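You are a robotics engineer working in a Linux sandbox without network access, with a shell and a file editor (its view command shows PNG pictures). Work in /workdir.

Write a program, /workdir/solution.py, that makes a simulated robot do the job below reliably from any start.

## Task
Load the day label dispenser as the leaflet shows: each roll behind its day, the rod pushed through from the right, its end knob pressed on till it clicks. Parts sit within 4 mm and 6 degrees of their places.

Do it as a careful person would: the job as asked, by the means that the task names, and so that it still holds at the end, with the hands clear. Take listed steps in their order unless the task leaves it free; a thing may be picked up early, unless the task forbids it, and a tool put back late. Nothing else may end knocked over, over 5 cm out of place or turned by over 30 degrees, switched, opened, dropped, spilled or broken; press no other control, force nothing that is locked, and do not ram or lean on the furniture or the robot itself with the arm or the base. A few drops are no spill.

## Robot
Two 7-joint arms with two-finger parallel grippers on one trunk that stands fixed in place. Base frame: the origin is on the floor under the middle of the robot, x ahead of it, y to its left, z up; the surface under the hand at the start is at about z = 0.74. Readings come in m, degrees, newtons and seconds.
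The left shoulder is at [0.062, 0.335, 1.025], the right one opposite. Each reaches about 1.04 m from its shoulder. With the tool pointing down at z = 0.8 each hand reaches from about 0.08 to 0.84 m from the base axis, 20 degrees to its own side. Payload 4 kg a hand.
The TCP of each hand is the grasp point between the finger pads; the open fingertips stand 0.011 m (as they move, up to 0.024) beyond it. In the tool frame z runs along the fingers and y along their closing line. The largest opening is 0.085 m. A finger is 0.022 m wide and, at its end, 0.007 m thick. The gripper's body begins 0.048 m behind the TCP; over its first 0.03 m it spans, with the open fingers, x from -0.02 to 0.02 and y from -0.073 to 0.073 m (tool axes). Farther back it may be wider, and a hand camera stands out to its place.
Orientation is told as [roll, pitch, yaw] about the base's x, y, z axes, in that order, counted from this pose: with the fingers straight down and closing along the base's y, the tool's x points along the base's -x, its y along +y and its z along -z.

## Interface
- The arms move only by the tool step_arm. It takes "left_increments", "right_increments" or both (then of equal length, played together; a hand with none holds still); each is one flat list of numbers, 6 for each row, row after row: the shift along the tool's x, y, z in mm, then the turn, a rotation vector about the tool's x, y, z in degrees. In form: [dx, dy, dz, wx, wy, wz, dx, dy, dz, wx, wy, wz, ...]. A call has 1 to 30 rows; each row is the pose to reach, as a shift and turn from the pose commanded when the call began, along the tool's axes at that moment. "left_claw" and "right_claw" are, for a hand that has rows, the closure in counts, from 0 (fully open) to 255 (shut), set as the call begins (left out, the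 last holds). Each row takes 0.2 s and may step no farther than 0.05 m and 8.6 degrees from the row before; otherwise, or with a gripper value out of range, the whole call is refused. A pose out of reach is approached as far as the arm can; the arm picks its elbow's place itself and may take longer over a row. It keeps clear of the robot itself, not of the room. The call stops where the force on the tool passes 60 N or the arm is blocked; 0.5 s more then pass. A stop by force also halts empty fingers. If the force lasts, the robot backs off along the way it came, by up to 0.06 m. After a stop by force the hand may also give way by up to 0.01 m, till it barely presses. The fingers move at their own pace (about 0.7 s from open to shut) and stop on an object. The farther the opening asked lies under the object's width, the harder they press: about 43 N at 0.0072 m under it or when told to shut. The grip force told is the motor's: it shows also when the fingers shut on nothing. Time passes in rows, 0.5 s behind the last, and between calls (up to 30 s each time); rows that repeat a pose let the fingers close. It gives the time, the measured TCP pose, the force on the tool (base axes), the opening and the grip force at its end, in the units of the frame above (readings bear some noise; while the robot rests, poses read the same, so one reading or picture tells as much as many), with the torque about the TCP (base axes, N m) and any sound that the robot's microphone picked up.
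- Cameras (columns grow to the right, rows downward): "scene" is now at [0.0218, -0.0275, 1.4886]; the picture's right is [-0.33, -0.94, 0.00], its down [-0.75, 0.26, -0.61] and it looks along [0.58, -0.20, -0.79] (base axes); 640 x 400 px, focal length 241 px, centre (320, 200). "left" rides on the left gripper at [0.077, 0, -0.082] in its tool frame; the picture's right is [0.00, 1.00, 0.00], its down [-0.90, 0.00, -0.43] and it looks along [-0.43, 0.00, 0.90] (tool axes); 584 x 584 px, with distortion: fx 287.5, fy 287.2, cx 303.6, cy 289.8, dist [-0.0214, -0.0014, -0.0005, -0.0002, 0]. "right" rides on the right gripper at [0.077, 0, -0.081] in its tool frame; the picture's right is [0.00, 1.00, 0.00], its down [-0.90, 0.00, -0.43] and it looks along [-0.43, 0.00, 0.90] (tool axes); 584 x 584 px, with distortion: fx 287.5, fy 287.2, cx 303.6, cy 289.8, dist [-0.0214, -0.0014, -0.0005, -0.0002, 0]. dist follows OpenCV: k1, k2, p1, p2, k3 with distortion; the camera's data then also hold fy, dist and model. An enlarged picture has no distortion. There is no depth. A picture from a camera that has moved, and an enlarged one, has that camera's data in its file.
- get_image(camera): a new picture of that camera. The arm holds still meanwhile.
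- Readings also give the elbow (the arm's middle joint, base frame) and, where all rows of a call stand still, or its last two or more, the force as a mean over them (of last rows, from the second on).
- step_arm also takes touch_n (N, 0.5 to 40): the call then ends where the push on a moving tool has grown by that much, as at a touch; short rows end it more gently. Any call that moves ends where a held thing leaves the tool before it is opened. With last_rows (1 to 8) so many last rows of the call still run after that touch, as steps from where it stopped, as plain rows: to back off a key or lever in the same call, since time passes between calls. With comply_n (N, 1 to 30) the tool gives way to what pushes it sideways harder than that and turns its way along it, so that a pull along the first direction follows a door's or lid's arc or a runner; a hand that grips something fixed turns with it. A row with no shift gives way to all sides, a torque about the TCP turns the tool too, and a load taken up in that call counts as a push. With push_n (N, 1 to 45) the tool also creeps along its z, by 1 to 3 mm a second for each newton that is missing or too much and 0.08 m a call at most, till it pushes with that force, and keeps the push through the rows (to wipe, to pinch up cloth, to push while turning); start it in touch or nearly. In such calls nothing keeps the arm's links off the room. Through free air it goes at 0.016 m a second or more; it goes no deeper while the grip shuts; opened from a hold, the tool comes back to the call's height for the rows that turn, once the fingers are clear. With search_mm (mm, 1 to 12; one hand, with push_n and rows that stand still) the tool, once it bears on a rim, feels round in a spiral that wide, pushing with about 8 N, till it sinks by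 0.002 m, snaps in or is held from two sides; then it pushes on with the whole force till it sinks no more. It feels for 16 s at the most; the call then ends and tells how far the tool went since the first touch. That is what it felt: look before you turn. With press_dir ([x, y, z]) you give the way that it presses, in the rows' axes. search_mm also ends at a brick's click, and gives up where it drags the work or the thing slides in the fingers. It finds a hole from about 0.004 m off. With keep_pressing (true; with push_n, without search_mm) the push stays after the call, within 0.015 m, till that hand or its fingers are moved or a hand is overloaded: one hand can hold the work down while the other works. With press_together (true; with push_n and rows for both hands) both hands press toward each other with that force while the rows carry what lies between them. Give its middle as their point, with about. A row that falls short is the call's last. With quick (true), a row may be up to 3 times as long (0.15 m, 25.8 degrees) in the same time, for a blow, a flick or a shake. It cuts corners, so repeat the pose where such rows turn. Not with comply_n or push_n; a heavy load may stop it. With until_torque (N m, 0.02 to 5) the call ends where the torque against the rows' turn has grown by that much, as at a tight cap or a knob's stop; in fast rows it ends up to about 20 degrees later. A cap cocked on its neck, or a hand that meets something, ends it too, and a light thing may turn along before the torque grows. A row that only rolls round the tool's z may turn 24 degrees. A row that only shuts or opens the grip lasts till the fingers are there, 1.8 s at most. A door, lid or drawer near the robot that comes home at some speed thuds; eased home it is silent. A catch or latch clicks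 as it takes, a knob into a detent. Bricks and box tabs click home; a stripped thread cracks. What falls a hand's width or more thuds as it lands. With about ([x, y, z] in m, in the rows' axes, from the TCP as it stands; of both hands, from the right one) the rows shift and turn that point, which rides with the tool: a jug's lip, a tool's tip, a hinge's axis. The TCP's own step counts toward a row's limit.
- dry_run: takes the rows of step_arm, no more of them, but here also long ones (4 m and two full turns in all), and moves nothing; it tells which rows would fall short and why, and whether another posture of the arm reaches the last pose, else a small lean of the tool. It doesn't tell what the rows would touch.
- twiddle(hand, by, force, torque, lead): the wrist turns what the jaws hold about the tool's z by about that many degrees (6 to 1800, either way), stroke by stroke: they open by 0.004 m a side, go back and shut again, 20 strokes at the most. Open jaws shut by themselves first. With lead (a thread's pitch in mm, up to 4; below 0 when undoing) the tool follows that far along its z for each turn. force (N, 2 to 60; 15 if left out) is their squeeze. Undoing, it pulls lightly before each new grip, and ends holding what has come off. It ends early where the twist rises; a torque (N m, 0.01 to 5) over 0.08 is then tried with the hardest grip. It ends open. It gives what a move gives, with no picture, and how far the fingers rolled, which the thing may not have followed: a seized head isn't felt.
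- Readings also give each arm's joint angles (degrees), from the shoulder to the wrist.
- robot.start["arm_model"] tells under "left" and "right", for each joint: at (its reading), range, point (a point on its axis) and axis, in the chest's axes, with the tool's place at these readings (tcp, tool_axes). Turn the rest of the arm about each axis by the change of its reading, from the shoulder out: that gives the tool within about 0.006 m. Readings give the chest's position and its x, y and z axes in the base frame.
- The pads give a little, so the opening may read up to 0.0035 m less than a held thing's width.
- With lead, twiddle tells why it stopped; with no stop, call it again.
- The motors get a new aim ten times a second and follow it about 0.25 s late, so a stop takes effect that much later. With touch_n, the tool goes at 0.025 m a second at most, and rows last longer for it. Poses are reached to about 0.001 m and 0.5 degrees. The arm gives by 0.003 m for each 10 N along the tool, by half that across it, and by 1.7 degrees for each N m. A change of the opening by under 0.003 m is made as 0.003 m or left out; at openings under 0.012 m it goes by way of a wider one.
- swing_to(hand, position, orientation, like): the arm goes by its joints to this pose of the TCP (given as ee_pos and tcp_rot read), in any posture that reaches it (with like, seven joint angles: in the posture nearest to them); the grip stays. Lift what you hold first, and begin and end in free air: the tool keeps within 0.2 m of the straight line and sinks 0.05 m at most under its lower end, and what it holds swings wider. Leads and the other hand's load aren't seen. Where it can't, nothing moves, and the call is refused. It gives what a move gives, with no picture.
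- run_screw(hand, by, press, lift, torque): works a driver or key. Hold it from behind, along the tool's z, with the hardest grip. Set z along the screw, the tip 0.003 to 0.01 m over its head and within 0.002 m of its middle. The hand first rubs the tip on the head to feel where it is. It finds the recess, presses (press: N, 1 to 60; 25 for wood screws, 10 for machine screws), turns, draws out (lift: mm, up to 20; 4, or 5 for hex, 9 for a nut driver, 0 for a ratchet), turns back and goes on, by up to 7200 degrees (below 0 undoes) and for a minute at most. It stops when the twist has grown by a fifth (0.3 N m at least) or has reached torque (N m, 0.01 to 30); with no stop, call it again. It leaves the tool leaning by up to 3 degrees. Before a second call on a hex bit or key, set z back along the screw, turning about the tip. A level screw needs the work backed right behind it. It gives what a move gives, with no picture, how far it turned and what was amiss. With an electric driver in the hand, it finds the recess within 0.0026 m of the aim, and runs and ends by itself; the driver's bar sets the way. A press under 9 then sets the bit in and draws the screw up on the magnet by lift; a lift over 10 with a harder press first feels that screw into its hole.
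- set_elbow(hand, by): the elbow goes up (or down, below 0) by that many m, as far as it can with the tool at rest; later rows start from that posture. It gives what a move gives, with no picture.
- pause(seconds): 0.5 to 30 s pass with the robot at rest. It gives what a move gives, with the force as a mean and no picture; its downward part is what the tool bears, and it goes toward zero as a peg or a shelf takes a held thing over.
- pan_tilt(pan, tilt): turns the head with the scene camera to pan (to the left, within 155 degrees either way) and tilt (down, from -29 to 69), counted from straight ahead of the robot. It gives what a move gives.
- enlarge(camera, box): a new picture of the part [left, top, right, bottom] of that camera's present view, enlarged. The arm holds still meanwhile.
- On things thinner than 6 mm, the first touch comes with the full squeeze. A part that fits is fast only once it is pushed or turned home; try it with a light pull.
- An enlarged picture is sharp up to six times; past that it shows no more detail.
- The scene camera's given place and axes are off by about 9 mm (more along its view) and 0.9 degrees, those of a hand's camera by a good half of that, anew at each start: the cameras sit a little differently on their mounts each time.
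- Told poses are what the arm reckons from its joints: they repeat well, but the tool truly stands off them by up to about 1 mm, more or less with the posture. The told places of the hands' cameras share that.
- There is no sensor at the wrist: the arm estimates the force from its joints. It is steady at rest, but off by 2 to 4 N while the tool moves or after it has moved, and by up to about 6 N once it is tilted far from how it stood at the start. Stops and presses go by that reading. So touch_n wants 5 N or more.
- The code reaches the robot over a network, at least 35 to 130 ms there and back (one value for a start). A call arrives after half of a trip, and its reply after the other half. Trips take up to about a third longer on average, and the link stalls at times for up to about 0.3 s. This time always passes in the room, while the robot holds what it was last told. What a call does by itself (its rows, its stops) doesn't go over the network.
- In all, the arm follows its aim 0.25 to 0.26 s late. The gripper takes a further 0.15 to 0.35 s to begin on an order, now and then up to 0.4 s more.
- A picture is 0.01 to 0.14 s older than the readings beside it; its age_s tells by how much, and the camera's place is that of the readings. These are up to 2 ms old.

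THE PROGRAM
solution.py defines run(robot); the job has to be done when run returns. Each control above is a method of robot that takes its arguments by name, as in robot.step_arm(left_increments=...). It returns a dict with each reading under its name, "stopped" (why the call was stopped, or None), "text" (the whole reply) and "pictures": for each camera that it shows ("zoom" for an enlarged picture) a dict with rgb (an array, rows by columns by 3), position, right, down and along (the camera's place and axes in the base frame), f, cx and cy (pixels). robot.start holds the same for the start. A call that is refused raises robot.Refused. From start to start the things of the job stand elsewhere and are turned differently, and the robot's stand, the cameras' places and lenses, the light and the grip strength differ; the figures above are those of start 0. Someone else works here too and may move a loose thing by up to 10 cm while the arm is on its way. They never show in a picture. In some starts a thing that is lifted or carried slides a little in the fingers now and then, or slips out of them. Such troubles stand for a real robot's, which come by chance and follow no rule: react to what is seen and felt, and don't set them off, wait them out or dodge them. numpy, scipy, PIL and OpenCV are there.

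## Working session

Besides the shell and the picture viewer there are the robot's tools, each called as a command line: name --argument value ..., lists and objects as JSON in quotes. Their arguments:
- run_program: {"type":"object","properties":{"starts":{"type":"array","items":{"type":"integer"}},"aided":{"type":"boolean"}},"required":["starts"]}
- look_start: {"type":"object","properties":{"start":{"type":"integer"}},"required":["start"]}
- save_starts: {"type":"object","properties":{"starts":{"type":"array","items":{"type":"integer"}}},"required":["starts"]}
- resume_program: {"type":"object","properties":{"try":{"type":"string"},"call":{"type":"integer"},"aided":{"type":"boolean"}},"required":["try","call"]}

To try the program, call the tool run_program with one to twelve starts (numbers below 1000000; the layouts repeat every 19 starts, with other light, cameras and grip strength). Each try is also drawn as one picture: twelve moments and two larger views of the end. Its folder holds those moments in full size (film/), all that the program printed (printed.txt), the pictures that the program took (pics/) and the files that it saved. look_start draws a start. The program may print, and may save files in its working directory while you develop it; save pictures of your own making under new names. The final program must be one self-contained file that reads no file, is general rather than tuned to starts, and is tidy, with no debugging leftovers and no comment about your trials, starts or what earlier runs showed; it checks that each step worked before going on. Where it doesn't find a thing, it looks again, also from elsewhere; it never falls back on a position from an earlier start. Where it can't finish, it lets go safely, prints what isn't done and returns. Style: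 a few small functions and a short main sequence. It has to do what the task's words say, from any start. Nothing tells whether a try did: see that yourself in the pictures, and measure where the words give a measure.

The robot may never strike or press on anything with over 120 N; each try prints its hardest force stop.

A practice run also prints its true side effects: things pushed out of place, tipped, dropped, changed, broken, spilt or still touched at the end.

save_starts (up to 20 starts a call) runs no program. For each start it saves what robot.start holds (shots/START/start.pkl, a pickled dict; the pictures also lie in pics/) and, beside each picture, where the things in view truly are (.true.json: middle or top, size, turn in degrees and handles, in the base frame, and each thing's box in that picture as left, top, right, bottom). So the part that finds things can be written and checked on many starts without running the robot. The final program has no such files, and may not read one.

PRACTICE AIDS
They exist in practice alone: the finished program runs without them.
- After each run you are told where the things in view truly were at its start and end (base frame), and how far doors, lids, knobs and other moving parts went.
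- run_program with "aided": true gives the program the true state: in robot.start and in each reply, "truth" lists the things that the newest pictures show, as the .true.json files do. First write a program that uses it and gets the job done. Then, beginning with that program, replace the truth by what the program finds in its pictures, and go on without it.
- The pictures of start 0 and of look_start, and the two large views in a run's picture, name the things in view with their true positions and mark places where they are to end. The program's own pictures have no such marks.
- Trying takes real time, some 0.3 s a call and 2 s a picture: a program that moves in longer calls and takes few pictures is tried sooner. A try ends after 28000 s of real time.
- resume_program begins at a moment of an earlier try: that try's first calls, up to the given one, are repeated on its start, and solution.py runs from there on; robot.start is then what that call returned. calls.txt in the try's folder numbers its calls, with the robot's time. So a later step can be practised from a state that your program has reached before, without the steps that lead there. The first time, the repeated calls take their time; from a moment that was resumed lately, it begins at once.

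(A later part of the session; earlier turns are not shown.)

```bash
cd /workdir; cut -c1-200 runs/013_start0/log.txt | paste - - | head -40
```

```text
2 [0 0 0]	4 err [-0.30 -0.50 0.80 -0.20 0.10 -0.20] cam [-1.09 -0.99 0.40 0.03 0.08 -0.25] F [0.30 -1.00 -0.80] 0.03 False
4 [0 0 0]	6 err [-0.30 -0.40 0.70 -0.10 0.10 -0.20] cam [-1.08 -0.90 0.31 0.03 0.08 -0.25] F [0.30 -1.10 -0.90] 0.03 False
6 [20 0 0]	8 err [-0.50 -0.40 0.10 -0.20 0.00 -0.20] cam [-1.45 -0.87 -0.25 0.04 0.04 -0.21] F [0.70 -0.30 -0.70] 0.04 False
8 [20 0 0]	10 err [-0.70 -0.60 0.40 -0.20 0.10 -0.20] cam [-1.7 -1.03 -0.09 0.04 0.08 -0.24] F [0.70 -0.40 -0.70] 0.06 False
10 [0 0 0]	12 err [-0.40 -1.10 -0.10 -0.10 0.20 -0.20] cam [-1.06 -1.19 -0.67 0.04 0.17 -0.27] F [0.40 -0.30 -1.30] 0.04 False
12 [1 0 0]	14 err [-0.20 -0.70 0.00 -0.10 0.10 -0.30] cam [-1.40 -0.68 -0.20 0.02 0.07 -0.25] F [0.40 -0.20 -1.30] 0.04 False
14 [2 0 0]	16 err [-0.10 -1.20 0.10 -0.20 0.10 -0.20] cam [-1.01 -1.30 0.39 0.03 0.06 -0.25] F [0.30 -1.10 -2.1] 0.06 False
16 [1 0 0]	18 err [-0.40 -1.5 0.80 -0.10 0.10 -0.20] cam [-1.37 -1.50 0.52 0.03 0.09 -0.25] F [0.70 -0.80 -2.0] 0.05 False
18 [0 0 0]	20 err [-0.80 -0.60 0.70 -0.10 0.10 -0.20] cam [-1.7 -0.59 0.44 0.03 0.10 -0.25] F [1.5 -1.20 -1.8] 0.04 False
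20 [0 0 30]	22 err [-0.70 -0.70 0.60 -0.20 0.00 -0.20] cam [-1.6 -1.11 0.34 -0.03 0.03 -0.25] F [0.50 -0.20 -0.60] 0.03 False
22 [0 0 30]	24 err [-0.50 -0.90 0.40 -0.10 0.10 -0.20] cam [-1.47 -1.24 0.02 0.00 0.09 -0.27] F [0.40 -0.30 -0.70] 0.05 False
24 [0 0 0]	26 err [-0.50 -0.90 -0.30 -0.10 0.20 -0.20] cam [-1.31 -1.31 -0.62 0.05 0.14 -0.26] F [0.50 -0.60 -1.20] 0.03 False
26 [0 30 0]	28 err [-0.50 -0.80 0.70 -0.10 0.10 -0.20] cam [-1.48 -1.01 0.11 0.09 0.08 -0.23] F [0.30 -1.10 -1.5] 0.05 False
28 [0 0 0]	30 err [-0.40 -0.90 1.20 -0.20 0.10 -0.20] cam [-1.27 -1.30 0.72 -0.03 0.09 -0.26] F [1.00 -1.30 -1.5] 0.03 False
32 err [-0.60 -0.80 0.60 -0.20 0.10 -0.20] cam [-1.42 -1.07 0.47 0.01 0.05 -0.25] F [0.00 -0.80 0.80] 0.03 False	34 err [-0.70 -0.60 0.60 -0.20 0.00 -0.20] cam [-1.49 -0.76 0.21 0.00 0.01 -0.25] F [-0.20 -0.30 -1.00] 0.03 False
36 err [-1.10 0.10 0.90 -0.20 0.10 0.00] cam [-1.47 -0.45 0.12 0.04 0.16 -0.08] F [1.40 -1.40 -2.1] 0.05 False	38 err [-31.8 0.00 -11.4 0.10 0.30 -0.10] cam [-32.7 -0.13 -11.6 0.20 0.24 -0.11] F [-0.40 -0.40 -0.20] 0.04 False
40 err [-5.3 31.2 -11.7 0.40 0.00 -0.00] cam [-5.9 31.6 -12.0 0.46 -0.05 -0.06] F [1.00 -1.00 -1.40] 0.05 False	42 err [-31.5 0.10 -10.7 0.30 0.70 0.10] cam [-32.2 0.22 -11.0 0.50 0.62 0.13] F [1.00 -0.90 -0.80] 0.05 False
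43 [-31.1 0.10 -10.3 0.30 0.50 0.30]	43 clock: 47.3
left_ee_pos: [0.4531, 0.0792, 1.0476]	left_tcp_rot: [0.0, 0.0, 0.1]
left_wrist_force: [0.6, 1.1, 0.2]	left_mean force: [0.64, 1.1, 0.29]
left_wrist_torque: [0.01, 0.14, 0.08]	left_opening: 0.0852
left_gripper_force: 0.1	left_joint angles: [18.3, 23.6, -21.8, 78.1, 8.7, 79.9, 140.0]
left_elbow: [0.2199, 0.2831, 1.4111]	right_ee_pos: [0.5289, -0.1001, 0.9403]
right_tcp_rot: [-0.3, 0.5, 179.7]	right_wrist_force: [1.0, -0.7, -0.9]
right_mean force: [1.03, -0.75, -0.89]	right_wrist_torque: [0.15, 0.28, -0.07]
right_opening: 0.0852	right_gripper_force: 0.1
right_joint angles: [-1.2, 43.3, -51.6, 79.1, 34.3, 73.2, -52.5]	right_elbow: [0.345, -0.3439, 1.335]
chest position: [-0.0, 0.0001, 1.0249]	chest axes: [[1.0, 0.0, 0.0], [0.0, 1.0, 0.0], [0.0, 0.0, 1.0]]
head pan, tilt: [-19.5, 52.4]	
```

```bash
cd /workdir && ls && cat mk.sh && cat dev/core.py dev/vis.py
```

```text
__pycache__
cal4.pkl
cal4b.pkl
col.py
dev
dv.py
g0.py
g1.py
g2.py
g3.py
lane.py
lay.py
ld.py
lib0.py
m1.py
m2.py
m3.py
mk.sh
mont.py
old
pics
reach.py
runs
shots
solution.py
start0
t.py
t1.py
t2.py
t3.py
tab.py
top.py
cd /workdir; cat dev/core.py dev/vis.py dev/hand.py dev/job.py dev/dbg.py $1 > solution.py; python -m py_compile solution.py && wc -l solution.py
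"""Loads the day label dispenser: dividers, rolls, rod, end knob.

Lengths are in mm, angles in degrees, poses are 4 x 4 matrices. The dispenser's frame lies on the table under the middle
of the rod, with x away from the day strip and y toward Monday. Every round part has its axis along its own y.
"""
from copy import copy
from dataclasses import dataclass
from itertools import product

import cv2
import numpy as np
from numpy.linalg import inv, norm
from scipy.ndimage import gaussian_filter1d
from scipy.optimize import least_squares
from scipy.spatial.transform import Rotation

TABLE = 740.0
DOWN = np.diag([-1.0, 1.0, -1.0, 1.0])


class Unfinished(Exception):
    pass


# ---------------------------------------------------------------- poses

def shift(x=0.0, y=0.0, z=0.0):
    T = np.eye(4)
    T[:3, 3] = x, y, z
    return T


def turn(x=0.0, y=0.0, z=0.0):
    T = np.eye(4)
    T[:3, :3] = Rotation.from_rotvec([x, y, z], degrees=True).as_matrix()
    return T


def twist(v):
    return shift(*v[:3]) @ turn(*v[3:6])


def untwist(T):
    return np.r_[T[:3, 3], Rotation.from_matrix(T[:3, :3]).as_rotvec(degrees=True)]


def apply(T, points):
    return np.asarray(points, float) @ T[:3, :3].T + T[:3, 3]


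def heading(T):
    return np.degrees(np.arctan2(-T[0, 1], T[1, 1]))


def apart(A, B):
    return norm(A[:3, 3] - B[:3, 3])


# ---------------------------------------------------------------- shapes

def box(xs, ys, zs):
    return np.array(list(product(xs, ys, zs)), float)


def lathe(*rings):
    """A body that is round about y, from the (y, radius) of its rings."""
    return np.array([[r * np.cos(a), y, r * np.sin(a)] for y, r in rings for a in np.arange(24) * np.pi / 12])


def bay(i):
    return (3 - i) * 31.0


def tips(width):
    """How far the fingertips stand beyond the TCP."""
    return np.interp(width, [0, 25, 52, 69, 85], [24.2, 23.9, 20.8, 16.6, 11])


def gripper(width):
    """The fingers and the body as convex pieces in the tool's frame."""
    tip, y = tips(width), width / 2
    joint = box((-15, 15), (y + 1, y + 20), [tip - 40])
    side = [np.r_[joint, box((-12, 12), (y - 1, y + 9), [tip + 1])], np.r_[joint, box((-21, 21), (12, 76), [-75])]]
    return side + [body * [1, -1, 1] for body in side] + [box((-38, 38), (-45, 45), (-78, -68))]


DAYS = {"Monday": (220, 1.1), "Tuesday": (48, 1.35), "Wednesday": (1, 1.15), "Thursday": (21, 0.62),
        "Friday": (133, 0.85), "Saturday": (25, 1.35), "Sunday": None}
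STRIP = [box((-60.6, -41.4), (bay(i) - 13.9, bay(i) + 13.9), [10.4]) for i in range(7)]
STRIP_CORNERS = box((-63, -39), (-112, 112), [10.4])
TUB = box((-38, 38), (-113, 113), (10, 33))
DISPENSER = [box((-67, 46), (-115, 115), (0, 12)), box((-39, 39), (-115, 115), (0, 60))]
DIVIDER = [np.r_[box((-32.5, 32.5), (-1.5, 1.5), (-66, -8)), box((-13, 13), (-1.5, 1.5), [10])]]
SLOPE = np.r_[box([32.5], (-1.5, 1.5), [-8]), box([19], (-1.5, 1.5), [4.5])]
DIVIDER_EDGE = [SLOPE, np.r_[SLOPE, box((19, 32.5), (-1.5, 1.5), [-66])]]
ROLL = [lathe((-12, 25.5), (12, 25.5))]
KNOB = [lathe((-13, 12), (11, 12), (13, 10))]
ROD = [lathe((-13, 9.5), (-11, 11.5), (13, 11.5)), lathe((13, 5), (252, 5), (253, 4))]
BUSH = [lathe((0, 12))]


# ---------------------------------------------------------------- pictures

class View:
    def __init__(self, picture, mount=np.eye(4)):
        self.told = shift(*1000 * picture["position"])
        axes = np.stack([picture["right"], picture["down"], picture["along"]], 1)
        self.told[:3, :3] = Rotation.from_matrix(axes).as_matrix()
        self.pose = self.told @ mount
        self.f = np.array([picture["f"], picture.get("fy", picture["f"])])
        self.centre = np.array([picture["cx"], picture["cy"]]) - 0.5
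        self.dist = np.array(picture.get("dist", np.zeros(5)), float)
        self.rgb = picture["rgb"].astype(np.float32)
        self.size = np.array(self.rgb.shape[1::-1])
        self.free = np.ones(self.rgb.shape[:2], np.uint8)

    def project(self, points, pose=None):
        q = apply(inv(self.pose if pose is None else pose), points)
        x, y = np.moveaxis(np.clip(q[..., :2] / np.maximum(q[..., 2:], 1.0), -2.5, 2.5), -1, 0)
        k1, k2, p1, p2, _ = self.dist
        r = x * x + y * y
        s = 1 + r * (k1 + r * k2)
        bent = [x * s + 2 * p1 * x * y + p2 * (r + 2 * x * x), y * s + p1 * (r + 2 * y * y) + 2 * p2 * x * y]
        return self.centre + self.f * np.stack(bent, -1)

    def without(self, bodies, T=np.eye(4)):
        """This view with all that lies behind the convex bodies left out."""
        view = copy(self)
        view.free = self.free.copy()
        for body in bodies:
            cv2.fillConvexPoly(view.free, cv2.convexHull(self.project(apply(T, body)).round().astype(np.int32)), 0)
        return view

    def shows(self, uv):
        return cv2.remap(self.free, np.atleast_3d(uv).reshape(len(uv), -1, 2).astype(np.float32), None, cv2.INTER_NEAREST).reshape(uv.shape[:-1]) > 0

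    def sample(self, uv):
        return cv2.remap(self.rgb, uv.astype(np.float32), None, cv2.INTER_LINEAR, borderMode=cv2.BORDER_REPLICATE)


def outline(view, body, T):
    """Points round a convex body's silhouette, with the outward normals that it has there in the picture."""
    uv = view.project(apply(T, body))
    a = cv2.convexHull(uv.astype(np.float32), returnPoints=False)[:, 0]
    b = np.roll(a, -1)
    length = norm(uv[b] - uv[a], axis=1)
    counts = np.where(length > 8, np.maximum(length * np.ptp(body, axis=0).max() ** 0.5 * 8 / length.sum(), 3), 1).astype(int)
    side = np.repeat(np.arange(len(a)), counts)
    t = np.concatenate([(np.arange(n) + 1) / (n + 1) for n in counts])[:, None]
    normal = (uv[b] - uv[a])[:, ::-1] * [1, -1] / (length[:, None] + 1e-9)
    return body[a[side]] * (1 - t) + body[b[side]] * t, normal[side]


def match(view, bodies, T, reach, sign):
    """For each point of the outline the nearest strong edge within reach; sign is 1 for bodies darker than their surround."""
    points, normal = (np.concatenate(part) for part in zip(*(outline(view, body, T) for body in bodies)))
    uv = view.project(apply(T, points))
    seen = view.shows(uv)
    points, uv, normal = points[seen], uv[seen], normal[seen]
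    scale = view.f[0] / np.maximum(apply(inv(view.pose) @ T, points)[:, 2], 20)
    if not len(points):
        return points, uv, normal, scale, scale
    span = np.maximum(reach * scale, 1.5)
    steps = np.arange(-np.ceil(span.max()) - 3, np.ceil(span.max()) + 3.1, 0.5)
    line = uv[:, None] + steps[:, None] * normal[:, None]
    profile = sum(view.sample(line + k * normal[:, None, ::-1] * [1, -1]) for k in (-1.5, 0, 1.5)) / 3
    slope = 2 * gaussian_filter1d(profile, 1.6, axis=1, order=1) / (profile.mean((1, 2), keepdims=True) + 20)
    strength = (slope * sign).max(2) if sign else norm(slope, axis=2)
    crest = (strength >= np.roll(strength, 1, 1)) & (strength > np.roll(strength, -1, 1)) & (np.abs(steps) <= span[:, None])
    merit = crest * np.clip(strength - 0.015, 0, 0.25) ** 0.5 * np.exp(-(steps / span[:, None]) ** 2)
    k = merit.argmax(1).clip(1, len(steps) - 2)
    a, b, c = (strength[np.arange(len(k)), k + d] for d in (-1, 0, 1))
    offset = steps[k] + 0.25 * np.clip((a - c) / (a - 2 * b + c - 1e-9), -2, 2)
    return points, uv + offset[:, None] * normal, normal, scale, merit.max(1)


def fit(view, bodies, T, slack, reaches=(4, 2.5, 1.5, 1), sign=0):
    """The pose near T at which the bodies' outline lies on the picture's edges, and the share of the outline that does."""
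    slack = np.r_[slack, 0.3]
    free, start, v = np.flatnonzero(slack), T, np.zeros(7)
    for reach in reaches:
        points, uv, normal, scale, merit = match(view, bodies, T, reach, sign)

        def misses(values):
            v[free] = values
            pixels = ((view.project(apply(start @ twist(v), points)) - uv) * normal).sum(1) + v[6]
            return (pixels / np.maximum(scale, 1.5))[merit > 0]

        def cost(values):
            e = misses(values) / (0.25 * reach)
            return np.r_[np.sign(e) * np.sqrt(np.log1p(e * e)), values / slack[free]]

        miss = misses(least_squares(cost, v[free], method="lm", xtol=1e-3, ftol=1e-4).x)
        T = start @ twist(v)
    return T, (np.abs(miss) < 0.5).sum() / max(len(points), 25)


def best(fits):
    return max(fits, key=lambda found: found[1], default=(None, 0))


def best_fit(view, bodies, guesses, slack, sign=0):
    merits = [match(view, bodies, T, 3, sign)[4] for T in guesses]
    order = np.argsort([-merit.sum() / max(len(merit), 25) for merit in merits])
    return best(fit(view, bodies, guesses[i], slack, sign=sign) for i in order[:3])


GRID = np.stack(np.meshgrid(np.arange(200.0, 1000, 2.5), np.arange(-720.0, 720, 2.5), indexing="ij"), -1)


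def plan(view, height):
    """The picture of the table top laid flat at that height, in colours relative to the table's."""
    uv = view.project(np.dstack([GRID, np.full(GRID.shape[:2], TABLE + height)]))
    rgb, seen = view.sample(uv), view.shows(uv)
    grey = rgb[seen].mean(1)
    rgb /= np.median(rgb[seen][grey >= np.median(grey)], 0)
    soft = cv2.blur(rgb, (5, 5))
    bare = seen & (np.ptp(soft, axis=2) < 0.07 * soft.mean(2)) & (soft.mean(2) > 0.7)
    patches = cv2.findContours(bare.astype(np.uint8), cv2.RETR_EXTERNAL, cv2.CHAIN_APPROX_SIMPLE)[0]
    top = np.zeros(seen.shape, np.uint8)
    for contour in sorted(patches, key=cv2.contourArea)[-1:]:
        cv2.fillConvexPoly(top, cv2.convexHull(contour), 1)
    return np.where((seen & (top > 0))[..., None], rgb, 1.0).astype(np.float32)


def likeness(rgb, colour):
    hue, sat, val = np.moveaxis(cv2.cvtColor(rgb, cv2.COLOR_RGB2HSV), -1, 0)
    if colour is None:
        return np.clip((0.55 - val) / 0.2, 0, 1) * np.clip((0.4 - sat) / 0.15, 0, 1)
    off = (hue - colour[0] + 180) % 360 - 180
    return np.exp(-(off / 14) ** 2 - (np.log((val + 0.01) / colour[1]) / 0.55) ** 2) * np.clip((sat - 0.25) / 0.2, 0, 1)


def patch(rgb, colour, width):
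    """How much of a colour lies in a patch of that width, less the most that lies in any patch next to it."""
    n = round(width / 2.5)
    like = cv2.GaussianBlur(likeness(rgb, colour), (0, 0), n / 4)
    return like - cv2.dilate(like, cv2.circle(np.zeros((2 * n + 1, 2 * n + 1), np.uint8), (n, n), n, 1))


def peaks(maps, spots, yaws, count):
    """The poses at which each spot lies highest on its map."""
    top, top_yaw = np.full(GRID.shape[:2], -9.0), np.zeros(GRID.shape[:2])
    for yaw in yaws:
        total = sum(cv2.warpAffine(image, np.array([[1, 0, -y], [0, 1, -x]]), image.shape[::-1])
                    for image, (x, y, _) in zip(maps, apply(turn(z=yaw), spots) / 2.5))
        top_yaw[total > top] = yaw
        top = np.maximum(top, total)
    found, highest = [], top.max()
    while len(found) < count and top.max() > 0.3 * highest:
        i, j = np.unravel_index(top.argmax(), top.shape)
        found.append(shift(*GRID[i, j], TABLE) @ turn(z=top_yaw[i, j]))
        cv2.circle(top, (int(j), int(i)), 5, -9, -1)
    return found


def fit_strip(view, T, slack=(5, 5, 1, 0, 0, 3)):
    return fit(view.without([TUB], T), STRIP, T, slack, (6, 4, 3, 2, 1), 1)


def find_dispenser(view, slack=(10, 10, 5, 1, 1, 5)):
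    rgb = plan(view, 10)
    maps = [cv2.blur(likeness(rgb, colour), (11, 11)) for colour in DAYS.values()]
    return best(fit_strip(view, T @ shift(51), slack) for T in peaks(maps, [[0, bay(i), 0] for i in range(7)], range(0, 360, 3), 4))


def find_patches(view, colour, width, height):
    return [T @ shift(z=height) for T in peaks([patch(plan(view, height), colour, width)], [[0, 0, 0]], [0], 4)]


def find_stand(view):
    dark = likeness(plan(view, 8), None)
    bar = cv2.blur(dark, (25, 25)) - cv2.blur(dark, (51, 51))
    return peaks([bar] * 7, [[0, y, 0] for y in range(-105, 106, 35)], range(-90, 90, 3), 1)


def day_at(view, T):
    """The day whose colour prevails on the roll at T."""
    near = norm(GRID - T[:2, 3], axis=2) < 13
    rgb = plan(view, T[2, 3] - TABLE + 12)[near][None]
    return max(DAYS, key=lambda day: likeness(rgb, DAYS[day]).sum())
```

```bash
cd /workdir && cat dev/hand.py dev/job.py dev/dbg.py; ls dev runs
```

```text
# ---------------------------------------------------------------- hands

class Hand:
    def __init__(self, robot, name):
        self.robot, self.name = robot, name
        self.side = 1 if name == "left" else -1
        self.shoulder = np.array([62.0, 335.0 * self.side, 1025.0])
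        self.rest = shift(380, 440 * self.side, 980) @ turn(z=180) @ DOWN
        self.read(robot.start)
        self.lens = inv(self.pose) @ View(robot.start["pictures"][name]).told
        self.mount = np.eye(4)
        self.part, self.held = None, None

    def read(self, reply):
        self.reply = reply
        angles = Rotation.from_euler("xyz", reply[self.name + "_tcp_rot"], degrees=True).as_rotvec(degrees=True)
        self.pose = twist(np.r_[1000 * np.array(reply[self.name + "_ee_pos"]), angles]) @ DOWN
        self.opening = 1000 * reply[self.name + "_opening"]

    def reaches(self, T):
        return norm(apply(T, [0, 0, -310]) - self.shoulder) < 705

    def play(self, path, width=None, **options):
        """Goes through the poses, a row for each; False if it was stopped."""
        if width is not None:
            options[self.name + "_claw"] = int(np.clip(3 * (85 - width), 0, 255))
        for i in range(0, len(path), 30):
            rows = [float(v) for T in path[i:i + 30] for v in untwist(inv(self.pose) @ T)]
            self.read(self.robot.step_arm(**{self.name + "_increments": rows}, **options))
            if self.reply["stopped"]:
                return False
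        return True

    def move(self, *poses, step=40.0, **options):
        path = []
        for last, goal in zip((self.pose,) + poses, poses):
            way = untwist(inv(last) @ goal)
            n = int(max(norm(way[:3]) / step, norm(way[3:]) / 8.0)) + 1
            path += [last @ twist(way * (i + 1) / n) for i in range(n)]
        return self.play(path, **options)

    def grip(self, width):
        self.read(self.robot.step_arm(**{self.name + "_increments": [0.0] * 6, self.name + "_claw": int(3 * (85 - width))}))

    def travel(self, goal, **options):
        """Up, over all that stands on the table, and down to the goal."""
        clear = TABLE + 125 + (self.part.hang if self.part else 0)
        up, over = (shift(z=max(clear - T[2, 3], 0)) @ T for T in (self.pose, goal))
        middle = [shift(*(up + over)[:3, 3] / 2) @ turn(z=180) @ DOWN] if norm(untwist(inv(up) @ over)[3:]) > 130 else []
        return self.move(up, *middle, over, goal, **options)

    def park(self):
        if apart(self.pose, self.rest) > 10:
            self.travel(self.rest)

    def unwind(self):
        self.read(self.robot.swing_to(hand=self.name, position=list(self.rest[:3, 3] / 1000), orientation=[0, 0, 180],
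                                      like=[0, 20, 0, 90, 0, 70, 0]))

    def vantage(self, target, distance, spin=180, lean=0):
        """A pose in reach from which the camera looks down on the target."""
        way = target[:2] - self.shoulder[:2]
        axis = np.array([way[1], -way[0]]) / norm(way)
        for angle in range(lean, 60, 3):
            T = shift(*target) @ turn(*angle * axis) @ turn(z=spin) @ DOWN @ shift(0.15 * distance, 0, -distance) @ shift(*-self.lens[:3, 3])
            T[2, 3] = max(T[2, 3], TABLE + 125 + (self.part.hang if self.part else 0))
            if self.reaches(T):
                break
        return T

    def look(self, points=None, margin=10):
        """A picture from the hand's camera, enlarged round the points if any are given."""
        if points is None:
            picture = self.robot.get_image(camera=self.name)["pictures"][self.name]
        else:
            whole = View(self.robot.start["pictures"][self.name])
            around = (points[:, None] + box(*[(-margin, margin)] * 3)).reshape(-1, 3)
            uv = whole.project(around, self.pose @ self.lens @ self.mount).clip(0, whole.size)
            half = max(np.ptp(uv, axis=0).max() / 2, 48)
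            middle = ((uv.min(0) + uv.max(0)) / 2).clip(half, whole.size - half)
            picture = self.robot.enlarge(camera=self.name, box=[int(v) for v in np.r_[middle - half, middle + half]])["pictures"]["zoom"]
        return View(picture, self.mount).without(gripper(self.opening), self.pose)

    def survey(self, points=None):
        """Like look, but without what the hand holds."""
        view = self.look(points)
        return view.without(self.part.bodies, self.pose @ self.held) if self.part else view

    def holding(self, T):
        """The hand's pose that puts the held part at T."""
        return T @ inv(self.held)

    def short_of(self, T, way):
        return (T - self.pose @ self.held)[:3, 3] @ way

    def feed(self, T, way, step, force=7):
        """Pushes the held part along the way to T for as long as it keeps going; gives how far short it stays."""
        before, short = np.inf, self.short_of(T, way)
        while 0.7 < short < before - 1.5:
            self.move(self.holding(T), step=step, touch_n=force)
            before, short = short, self.short_of(T, way)
        return short


# ---------------------------------------------------------------- the parts

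@dataclass(eq=False)
class Part:
    name: str
    bodies: list
    seat: np.ndarray
    width: float
    squeeze: float
    hang: float
    pose: np.ndarray = None

    def corners(self, T):
        return apply(T, np.concatenate(self.bodies))


def all_parts():
    dividers = [Part("divider", DIVIDER, shift(0, bay(i + 0.5), 76), 3, 0, 52) for i in range(6)]
    rolls = [Part(day, ROLL, shift(0, bay(i), 35.5), 51, 44, 15) for i, day in enumerate(DAYS)]
    return dividers, rolls, Part("rod", ROD, shift(0, -126, 38), 23, 0, 0), Part("knob", KNOB, shift(0, 126, 38), 24, 0, 0)


def grasp(hand, part, lean):
    """The hand's pose in the part's frame."""
    if part.bodies is DIVIDER:
        return turn(y=-lean) @ turn(z=180) @ DOWN @ shift(z=-12)
    back, tilt, depth = (0, 0, 6) if part.bodies is ROLL else (3.5, 25, 12) if part.bodies is ROD else (3, 25, 8)
    return (shift(y=back * hand.side) @ turn(y=-lean) @ turn(x=-tilt * hand.side) @ turn(z=180 + 90 * hand.side)
            @ DOWN @ shift(z=depth - tips(part.width)))


def least_lean(hand, part, *poses):
    fits = (lean for lean in range(0, 45, 3) if all(hand.reaches(shift(z=z) @ T @ grasp(hand, part, lean)) for T in poses for z in (0, 85)))
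    return next(fits, 45)


def forward(T):
    return T if abs(heading(T)) < 90 else T @ turn(z=180)


LEVEL = (6, 6, 2, 0, 0, 8)
VIEWPOINTS = [(-10, -230), (-10, 200), (-150, 150), (100, -300), (100, 250), (-150, -300), (-50, 0), (-50, 450), (-50, -480)]


class Job:
    def __init__(self, robot):
        self.robot = robot
        self.hands = self.left, self.right = Hand(robot, "left"), Hand(robot, "right")
        self.dividers, self.rolls, self.rod, self.knob = all_parts()
        self.waiting = self.dividers + self.rolls + [self.rod, self.knob]
        self.base = shift(580, 0, TABLE)

    def call(self, hand):
        """Gives the hand the table to itself."""
        for other in self.hands:
            if other is not hand and not other.part:
                other.park()
        return hand

    def overlook(self, hands, first=None):
        """Yields a hand and its view from one high place after another, beginning near the first."""
        spots = [self.base[:3, 3] + [x, y, 0] for x, y in VIEWPOINTS]
        for spot in spots if first is None else [np.r_[first[:2, 3], TABLE]] + spots:
            hand = self.call(min(hands, key=lambda h: norm(spot - h.shoulder)))
            hand.travel(hand.vantage(spot, 440))
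            yield hand, hand.survey()

    def seek_dispenser(self, hands):
        for hand, view in self.overlook(hands, self.base):
            T, support = find_dispenser(view)
            log('seek D', support, T)
            if support > 0.65:
                self.base = shift(*T[:2, 3], TABLE) @ turn(z=heading(T))
                return
        raise Unfinished("the dispenser is nowhere to be seen")

    def sight(self, hand, spin=180):
        """Measures the dispenser with the hand that is to work on it."""
        for _ in range(3):
            hand.travel(hand.vantage(apply(self.base, [-51, 0, 10]), 220, spin + heading(forward(self.base))))
            T, support = fit_strip(hand.survey(apply(self.base, STRIP_CORNERS)), self.base)
            log('sight', hand.name, support, T)
            if support > 0.7:
                self.base = T
                return
            self.seek_dispenser([hand])
        raise Unfinished("the dispenser can't be measured")

    def calibrate(self, hand):
        """Finds how the camera sits on the hand from views of the day strip."""
        seen = []
        for distance, spin, lean in ((320, 180, 0), (220, 90, 0), (260, 180, 28), (200, 180, 0), (220, 270, 0), (260, 270, 28)):
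            hand.travel(hand.vantage(apply(self.base, [-40, 0, 10]), distance, spin, lean))
            view = hand.look(apply(self.base, STRIP_CORNERS), 20)
            T, support = best([fit_strip(view, self.base, (10, 10, 10, 1, 1, 3)), find_dispenser(view)])
            log('cal', support)
            if support > 0.85:
                seen.append((view, view.project(apply(T, STRIP_CORNERS))))

        def misses(v):
            corners = apply(self.base @ twist([*v[6:9], 0, 0, v[9]]), STRIP_CORNERS)
            errors = [(view.project(corners, view.told @ twist(v[:6])) - uv).ravel() * 220 / view.f[0] / 0.3 for view, uv in seen]
            return np.concatenate(errors + [v[:6] / [5, 5, 5, 0.5, 0.5, 0.5], [self.base[2, 3] + v[8] - TABLE]])

        found = least_squares(misses, np.zeros(10))
        log('mount', hand.name, found.x, found.fun.std())
        if len(seen) < 4 or found.fun.std() > 1.2:
            return False
        hand.mount, self.base = twist(found.x[:6]), self.base @ twist([*found.x[6:9], 0, 0, found.x[9]])
        return True

    def prepare(self):
        T, support = best(find_dispenser(View(self.robot.start["pictures"][hand.name])) for hand in self.hands)
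        for hand in self.hands:
            hand.unwind()
        if support > 0.65:
            self.base = shift(*T[:2, 3], TABLE) @ turn(z=heading(T))
        else:
            self.seek_dispenser(self.hands)
        for hand in self.hands:
            for _ in range(3):
                if self.calibrate(self.call(hand)):
                    break
                self.seek_dispenser([hand])
            else:
                raise Unfinished("the cameras can't be calibrated")

    # ------------------------------------------------------------ finding

    def spot_dividers(self, hand, view, parts):
        for stand in find_stand(view):
            close = hand.survey(apply(stand, box((-35, 35), (-145, 145), (0, 84))))
            fits = [best_fit(close, DIVIDER, [stand @ shift(x, y + dy, 74) for x in (-14, -7, 0, 7) for dy in range(0, 42, 3)], LEVEL, -1)
                    for y in range(-147, 147, 42)]
            log('dividers', [(T, q) for T, q in fits])
            poses = sorted((T for T, support in fits if support > 0.55), key=lambda T: -T[1, 3])
            poses = [T for i, T in enumerate(poses) if not i or apart(T, poses[i - 1]) > 20]
            for part, T in zip(parts, poses):
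                part.pose = T

    def spot(self, hand, view, part):
        colour, width, height, yaws = ((None, 24, 27, range(0, 360, 2)) if part is self.rod else
                                       (DAYS["Wednesday"], 24, 20, range(0, 360, 15)) if part is self.knob else
                                       (DAYS[part.name], 48, 33.5, range(-90, 90, 15)))
        for spot in find_patches(view, colour, width, height):
            T, _ = best_fit(view, part.bodies, [spot @ turn(z=yaw) for yaw in yaws], LEVEL)
            if part.bodies is ROLL and day_at(view, T) != part.name:
                continue
            close = hand.survey(part.corners(T))
            guesses = [T] if part is self.rod else [S @ turn(z=yaw) for S in (T, spot) for yaw in yaws]
            T, support = best_fit(close, part.bodies, guesses, LEVEL)
            log('spot', part.name, support, T)
            if support > 0.6:
                part.pose = forward(T) if part.bodies is ROLL else T
                return

    def seek(self, wanted, hands, first=None):
        """Looks about until it knows where the wanted part is, and notes the others of its kind on the way."""
        for hand, view in self.overlook(hands, first):
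            view = view.without(DISPENSER, self.base)
            kin = [part for part in self.waiting if part.bodies is wanted.bodies]
            if wanted.bodies is DIVIDER:
                self.spot_dividers(hand, view, kin)
            else:
                for part in kin:
                    if part.pose is None:
                        self.spot(hand, view, part)
            if wanted.pose is not None:
                return
        raise Unfinished(f"the {wanted.name} is nowhere to be seen")

    # ------------------------------------------------------------ handling

    def pick(self, part, hands):
        """Takes the part with the hand that has to lean the least, and gives that hand."""
        last = None
        for _ in range(4):
            if part.pose is None:
                self.seek(part, hands, last if last is not None else self.base @ shift(-10, -230 if part.bodies is DIVIDER or part.bodies is ROD else 200))
            last, part.pose = part.pose, None
            ends = [last, self.base @ part.seat] if part.bodies is DIVIDER else [last]
            hand = self.call(min(hands, key=lambda h: (least_lean(h, part, self.base @ part.seat) + least_lean(h, part, last), norm(last[:3, 3] - h.shoulder))))
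            H = grasp(hand, part, least_lean(hand, part, *ends))
            hand.travel(last @ H @ shift(z=-50), width=part.width + 20)
            view = hand.look(apply(last, part.bodies[0]) if part is not self.rod else part.corners(last))
            T, support = fit(view, part.bodies, last, (4, 4, 1, 0, 0, 4), (5, 3, 2, 1))
            log('hover', part.name, hand.name, support, T, inv(last) @ T)
            if support < 0.55:
                continue
            hand.move(T @ H @ shift(z=-35))
            if hand.move(T @ H, step=5, touch_n=8):
                hand.grip(part.squeeze)
                log('grip', hand.opening, inv(T @ H) @ hand.pose)
                if abs(hand.opening - part.width) < 2:
                    hand.part, hand.held = part, inv(hand.pose) @ T
                    hand.move(shift(z=20) @ hand.pose, step=8)
                    return hand
                hand.grip(part.width + 20)
            hand.move(hand.pose @ shift(z=-50), step=15)
        raise Unfinished(f"the {part.name} can't be picked up")

    def regard(self, hand):
        """Measures how the part sits in the fingers."""
        part, T = hand.part, hand.pose @ hand.held
        if part.bodies is DIVIDER:
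            bodies, slack, guesses = DIVIDER_EDGE, (4, 1, 2, 0.5, 1.5, 0.5), [T @ shift(x) for x in range(-9, 10, 3)]
        elif part.bodies is ROD:
            bodies, slack, guesses = [lathe((100, 5), (252, 5), (253, 4))], (0, 0, 0, 2, 0, 1), [T @ turn(x=a) for a in np.arange(-5, 3, 0.5)]
        else:
            bodies, slack, guesses = part.bodies, (0.5, 4, 4, 4, 0, 0.5), [T @ shift(0, y, z) for y in (-5, 0, 5) for z in (-5, 0, 5)]
        view = hand.look(apply(T, np.concatenate(bodies)))
        if part.bodies is DIVIDER:
            view.free[:] = 1
        found, support = best_fit(view, bodies, guesses, slack)
        log('held', part.name, support, hand.opening, inv(T) @ found)
        if support > 0.55:
            hand.held = inv(hand.pose) @ found
        return abs(hand.opening - part.width) < 2

    def seat_for(self, hand, part, *also):
        """Where the held part belongs, a round one rolled about its axis as the arm's reach asks."""
        seat = self.base @ part.seat
        if part.bodies is DIVIDER:
            return seat
        wanted = seat @ grasp(hand, part, least_lean(hand, part, seat, *also))
        return seat @ turn(y=untwist(inv(seat) @ wanted @ hand.held)[4])

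    def release(self, hand):
        hand.grip(hand.part.width + (10 if hand.part.bodies is not ROLL else 6))
        hand.part = None
        hand.move(hand.pose @ shift(z=-45), step=12)

    def lower(self, hand, part):
        """Lowers a divider into its slot or a roll into its bay."""
        above, entry, across = (28, 17, [1, 0, 0]) if part.bodies is DIVIDER else (82, 70, [0, 1.5, 0])
        down = np.array([0, 0, -1.0])
        for nudge in (0, 0, 1, -1, 2, -2):
            self.sight(hand, 180 if part.bodies is DIVIDER else 180 + 90 * hand.side)
            seat = shift(*self.base[:3, :3] @ across * nudge) @ self.seat_for(hand, part)
            hand.travel(hand.holding(shift(z=above) @ seat))
            if not self.regard(hand):
                return False
            if part.bodies is ROLL:
                ends = apply(inv(self.base) @ hand.holding(seat), box((-11, 11), (-32, 32), [tips(part.width)]))
                seat = shift(z=max(32.5 - ends[:, 2].min(), 0)) @ seat
            hand.move(hand.holding(shift(z=above - 2) @ self.base @ inv(self.base) @ seat))
            short = hand.feed(shift(z=entry) @ seat, down, 1.5)
            short = short + entry if short > 2 else hand.feed(seat, down, 4)
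            log('lower', part.name, nudge, short, inv(seat) @ hand.pose @ hand.held)
            if short < 3:
                self.release(hand)
                return True
        raise Unfinished(f"the {part.name} doesn't go into its place")

    def load(self, part):
        for _ in range(3):
            hand = self.pick(part, self.hands)
            if self.lower(hand, part):
                self.waiting.remove(part)
                return
            hand.part = None
        raise Unfinished(f"the {part.name} keeps slipping")

    def thread(self):
        hand = self.call(self.right)
        self.sight(hand)
        self.pick(self.rod, [hand])
        way = self.base[:3, 1]
        seat = self.seat_for(hand, self.rod, self.base @ self.rod.seat @ shift(y=-250))
        hand.travel(hand.holding(shift(*-255 * way) @ shift(z=-0) @ seat @ turn(x=-3)))
        self.regard(hand)
        bush = self.base @ shift(0, -113, 38)
        T, support = fit(hand.look(apply(bush, BUSH[0]), 15), BUSH, bush, (3, 0, 3, 0, 0, 0), sign=1)
        log('bush', support, inv(bush) @ T)
        seat = shift(*(T - bush)[:3, 3]) @ seat
        hand.move(hand.holding(shift(*-246 * way) @ seat), step=10)
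        hand.look(apply(bush, BUSH[0]), 15)
        short = hand.feed(shift(*-228 * way) @ seat, way, 1.5)
        log('rod entry', short)
        if short < 3:
            short = hand.feed(seat, way, 4)
            log('rod', short, inv(seat) @ hand.pose @ hand.held)
        if short > 3:
            raise Unfinished('rod')

    def cap(self):
        hand = self.pick(self.knob, [self.left])
        self.sight(hand, 270)
        way = -self.base[:3, 1]
        seat = self.seat_for(hand, self.knob)
        hand.travel(hand.holding(shift(*-24 * way) @ seat))
        self.regard(hand)
        hand.move(hand.holding(shift(*-18 * way) @ seat), step=10)
        for d in (12, 9, 6, 4, 2, 0, -2, -4, -6, -8, -10):
            hand.move(hand.holding(shift(*-d * way) @ seat), step=1.5)
            self.right.read(hand.reply)
            log('press', d, hand.short_of(seat, way), np.array(hand.reply['left_wrist_force']), np.array(hand.reply['right_wrist_force']),
                self.right.short_of(self.base @ self.rod.seat, -way), [l for l in hand.reply['text'].splitlines() if 'click' in l], [k for k in hand.reply if 'left' not in k and 'right' not in k])
            if 'click' in hand.reply['text']:
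                break
        self.regard(hand)
        self.release(hand)
        self.release(self.right)


def run(robot):
    job = Job(robot)
    try:
        job.prepare()
        for part in job.dividers + job.rolls:
            job.load(part)
        job.thread()
        job.cap()
        job.sight(job.call(job.left))
        for hand in job.hands:
            hand.park()
    except Unfinished as reason:
        print("Not finished:", reason)


# ---- development only
_state = {'reply': None, 'n': 0}


def _fmt(v):
    if isinstance(v, np.ndarray) and v.shape == (4, 4):
        return _fmt(untwist(v))
    if isinstance(v, (np.ndarray, list, tuple)):
        return '[' + ' '.join(_fmt(x) for x in v) + ']'
    if isinstance(v, (float, np.floating)):
        return f'{v:.2f}' if abs(v) < 1.5 else f'{v:.1f}'
    return str(v)


_logfile = open('log.txt', 'w')


def log(*a):
    print(_state['n'], *map(_fmt, a), file=_logfile, flush=True)


class _Spy:
    def __init__(self, robot):
        self.robot, self.start, self.Refused = robot, robot.start, robot.Refused
        self.last = {}

    def __getattr__(self, name):
        def call(**k):
            r = getattr(self.robot, name)(**k)
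            _state['n'] += 1
            if r.get('stopped') and 'touch_n' not in k or r.get('stopped') and 'force' not in r['stopped']:
                log('STOP', name, r['stopped'][:200])
            for line in r['text'].splitlines():
                if any(w in line.lower() for w in ('sound', 'click', 'thud', 'heard')):
                    log('SOUND', line[:200])
            if name in ('enlarge', 'get_image') and r.get('truth'):
                print(_state['n'], [(t['name'], t['centre'], t['yaw'], t['tilt']) for t in r['truth']], file=_truthfile, flush=True)
            return r
        return call


_truthfile = open('truth.txt', 'w')
_run = run


def run(robot):
    _run(_Spy(robot))
dev:
core.py
dbg.py
hand.py
job.py
job0.py
t.py
vis.py

runs:
002_start4
003_start4
004_start4
005_start18
006_start0
007_start0
008_start0
009_start0
010_start0
010_start1
010_start2
010_start3
010_start4
010_start5
010_start6
010_start7
010_start8
010_start9
011_start11
011_start12
011_start13
011_start15
011_start17
011_start18
012_start0
013_start0
```

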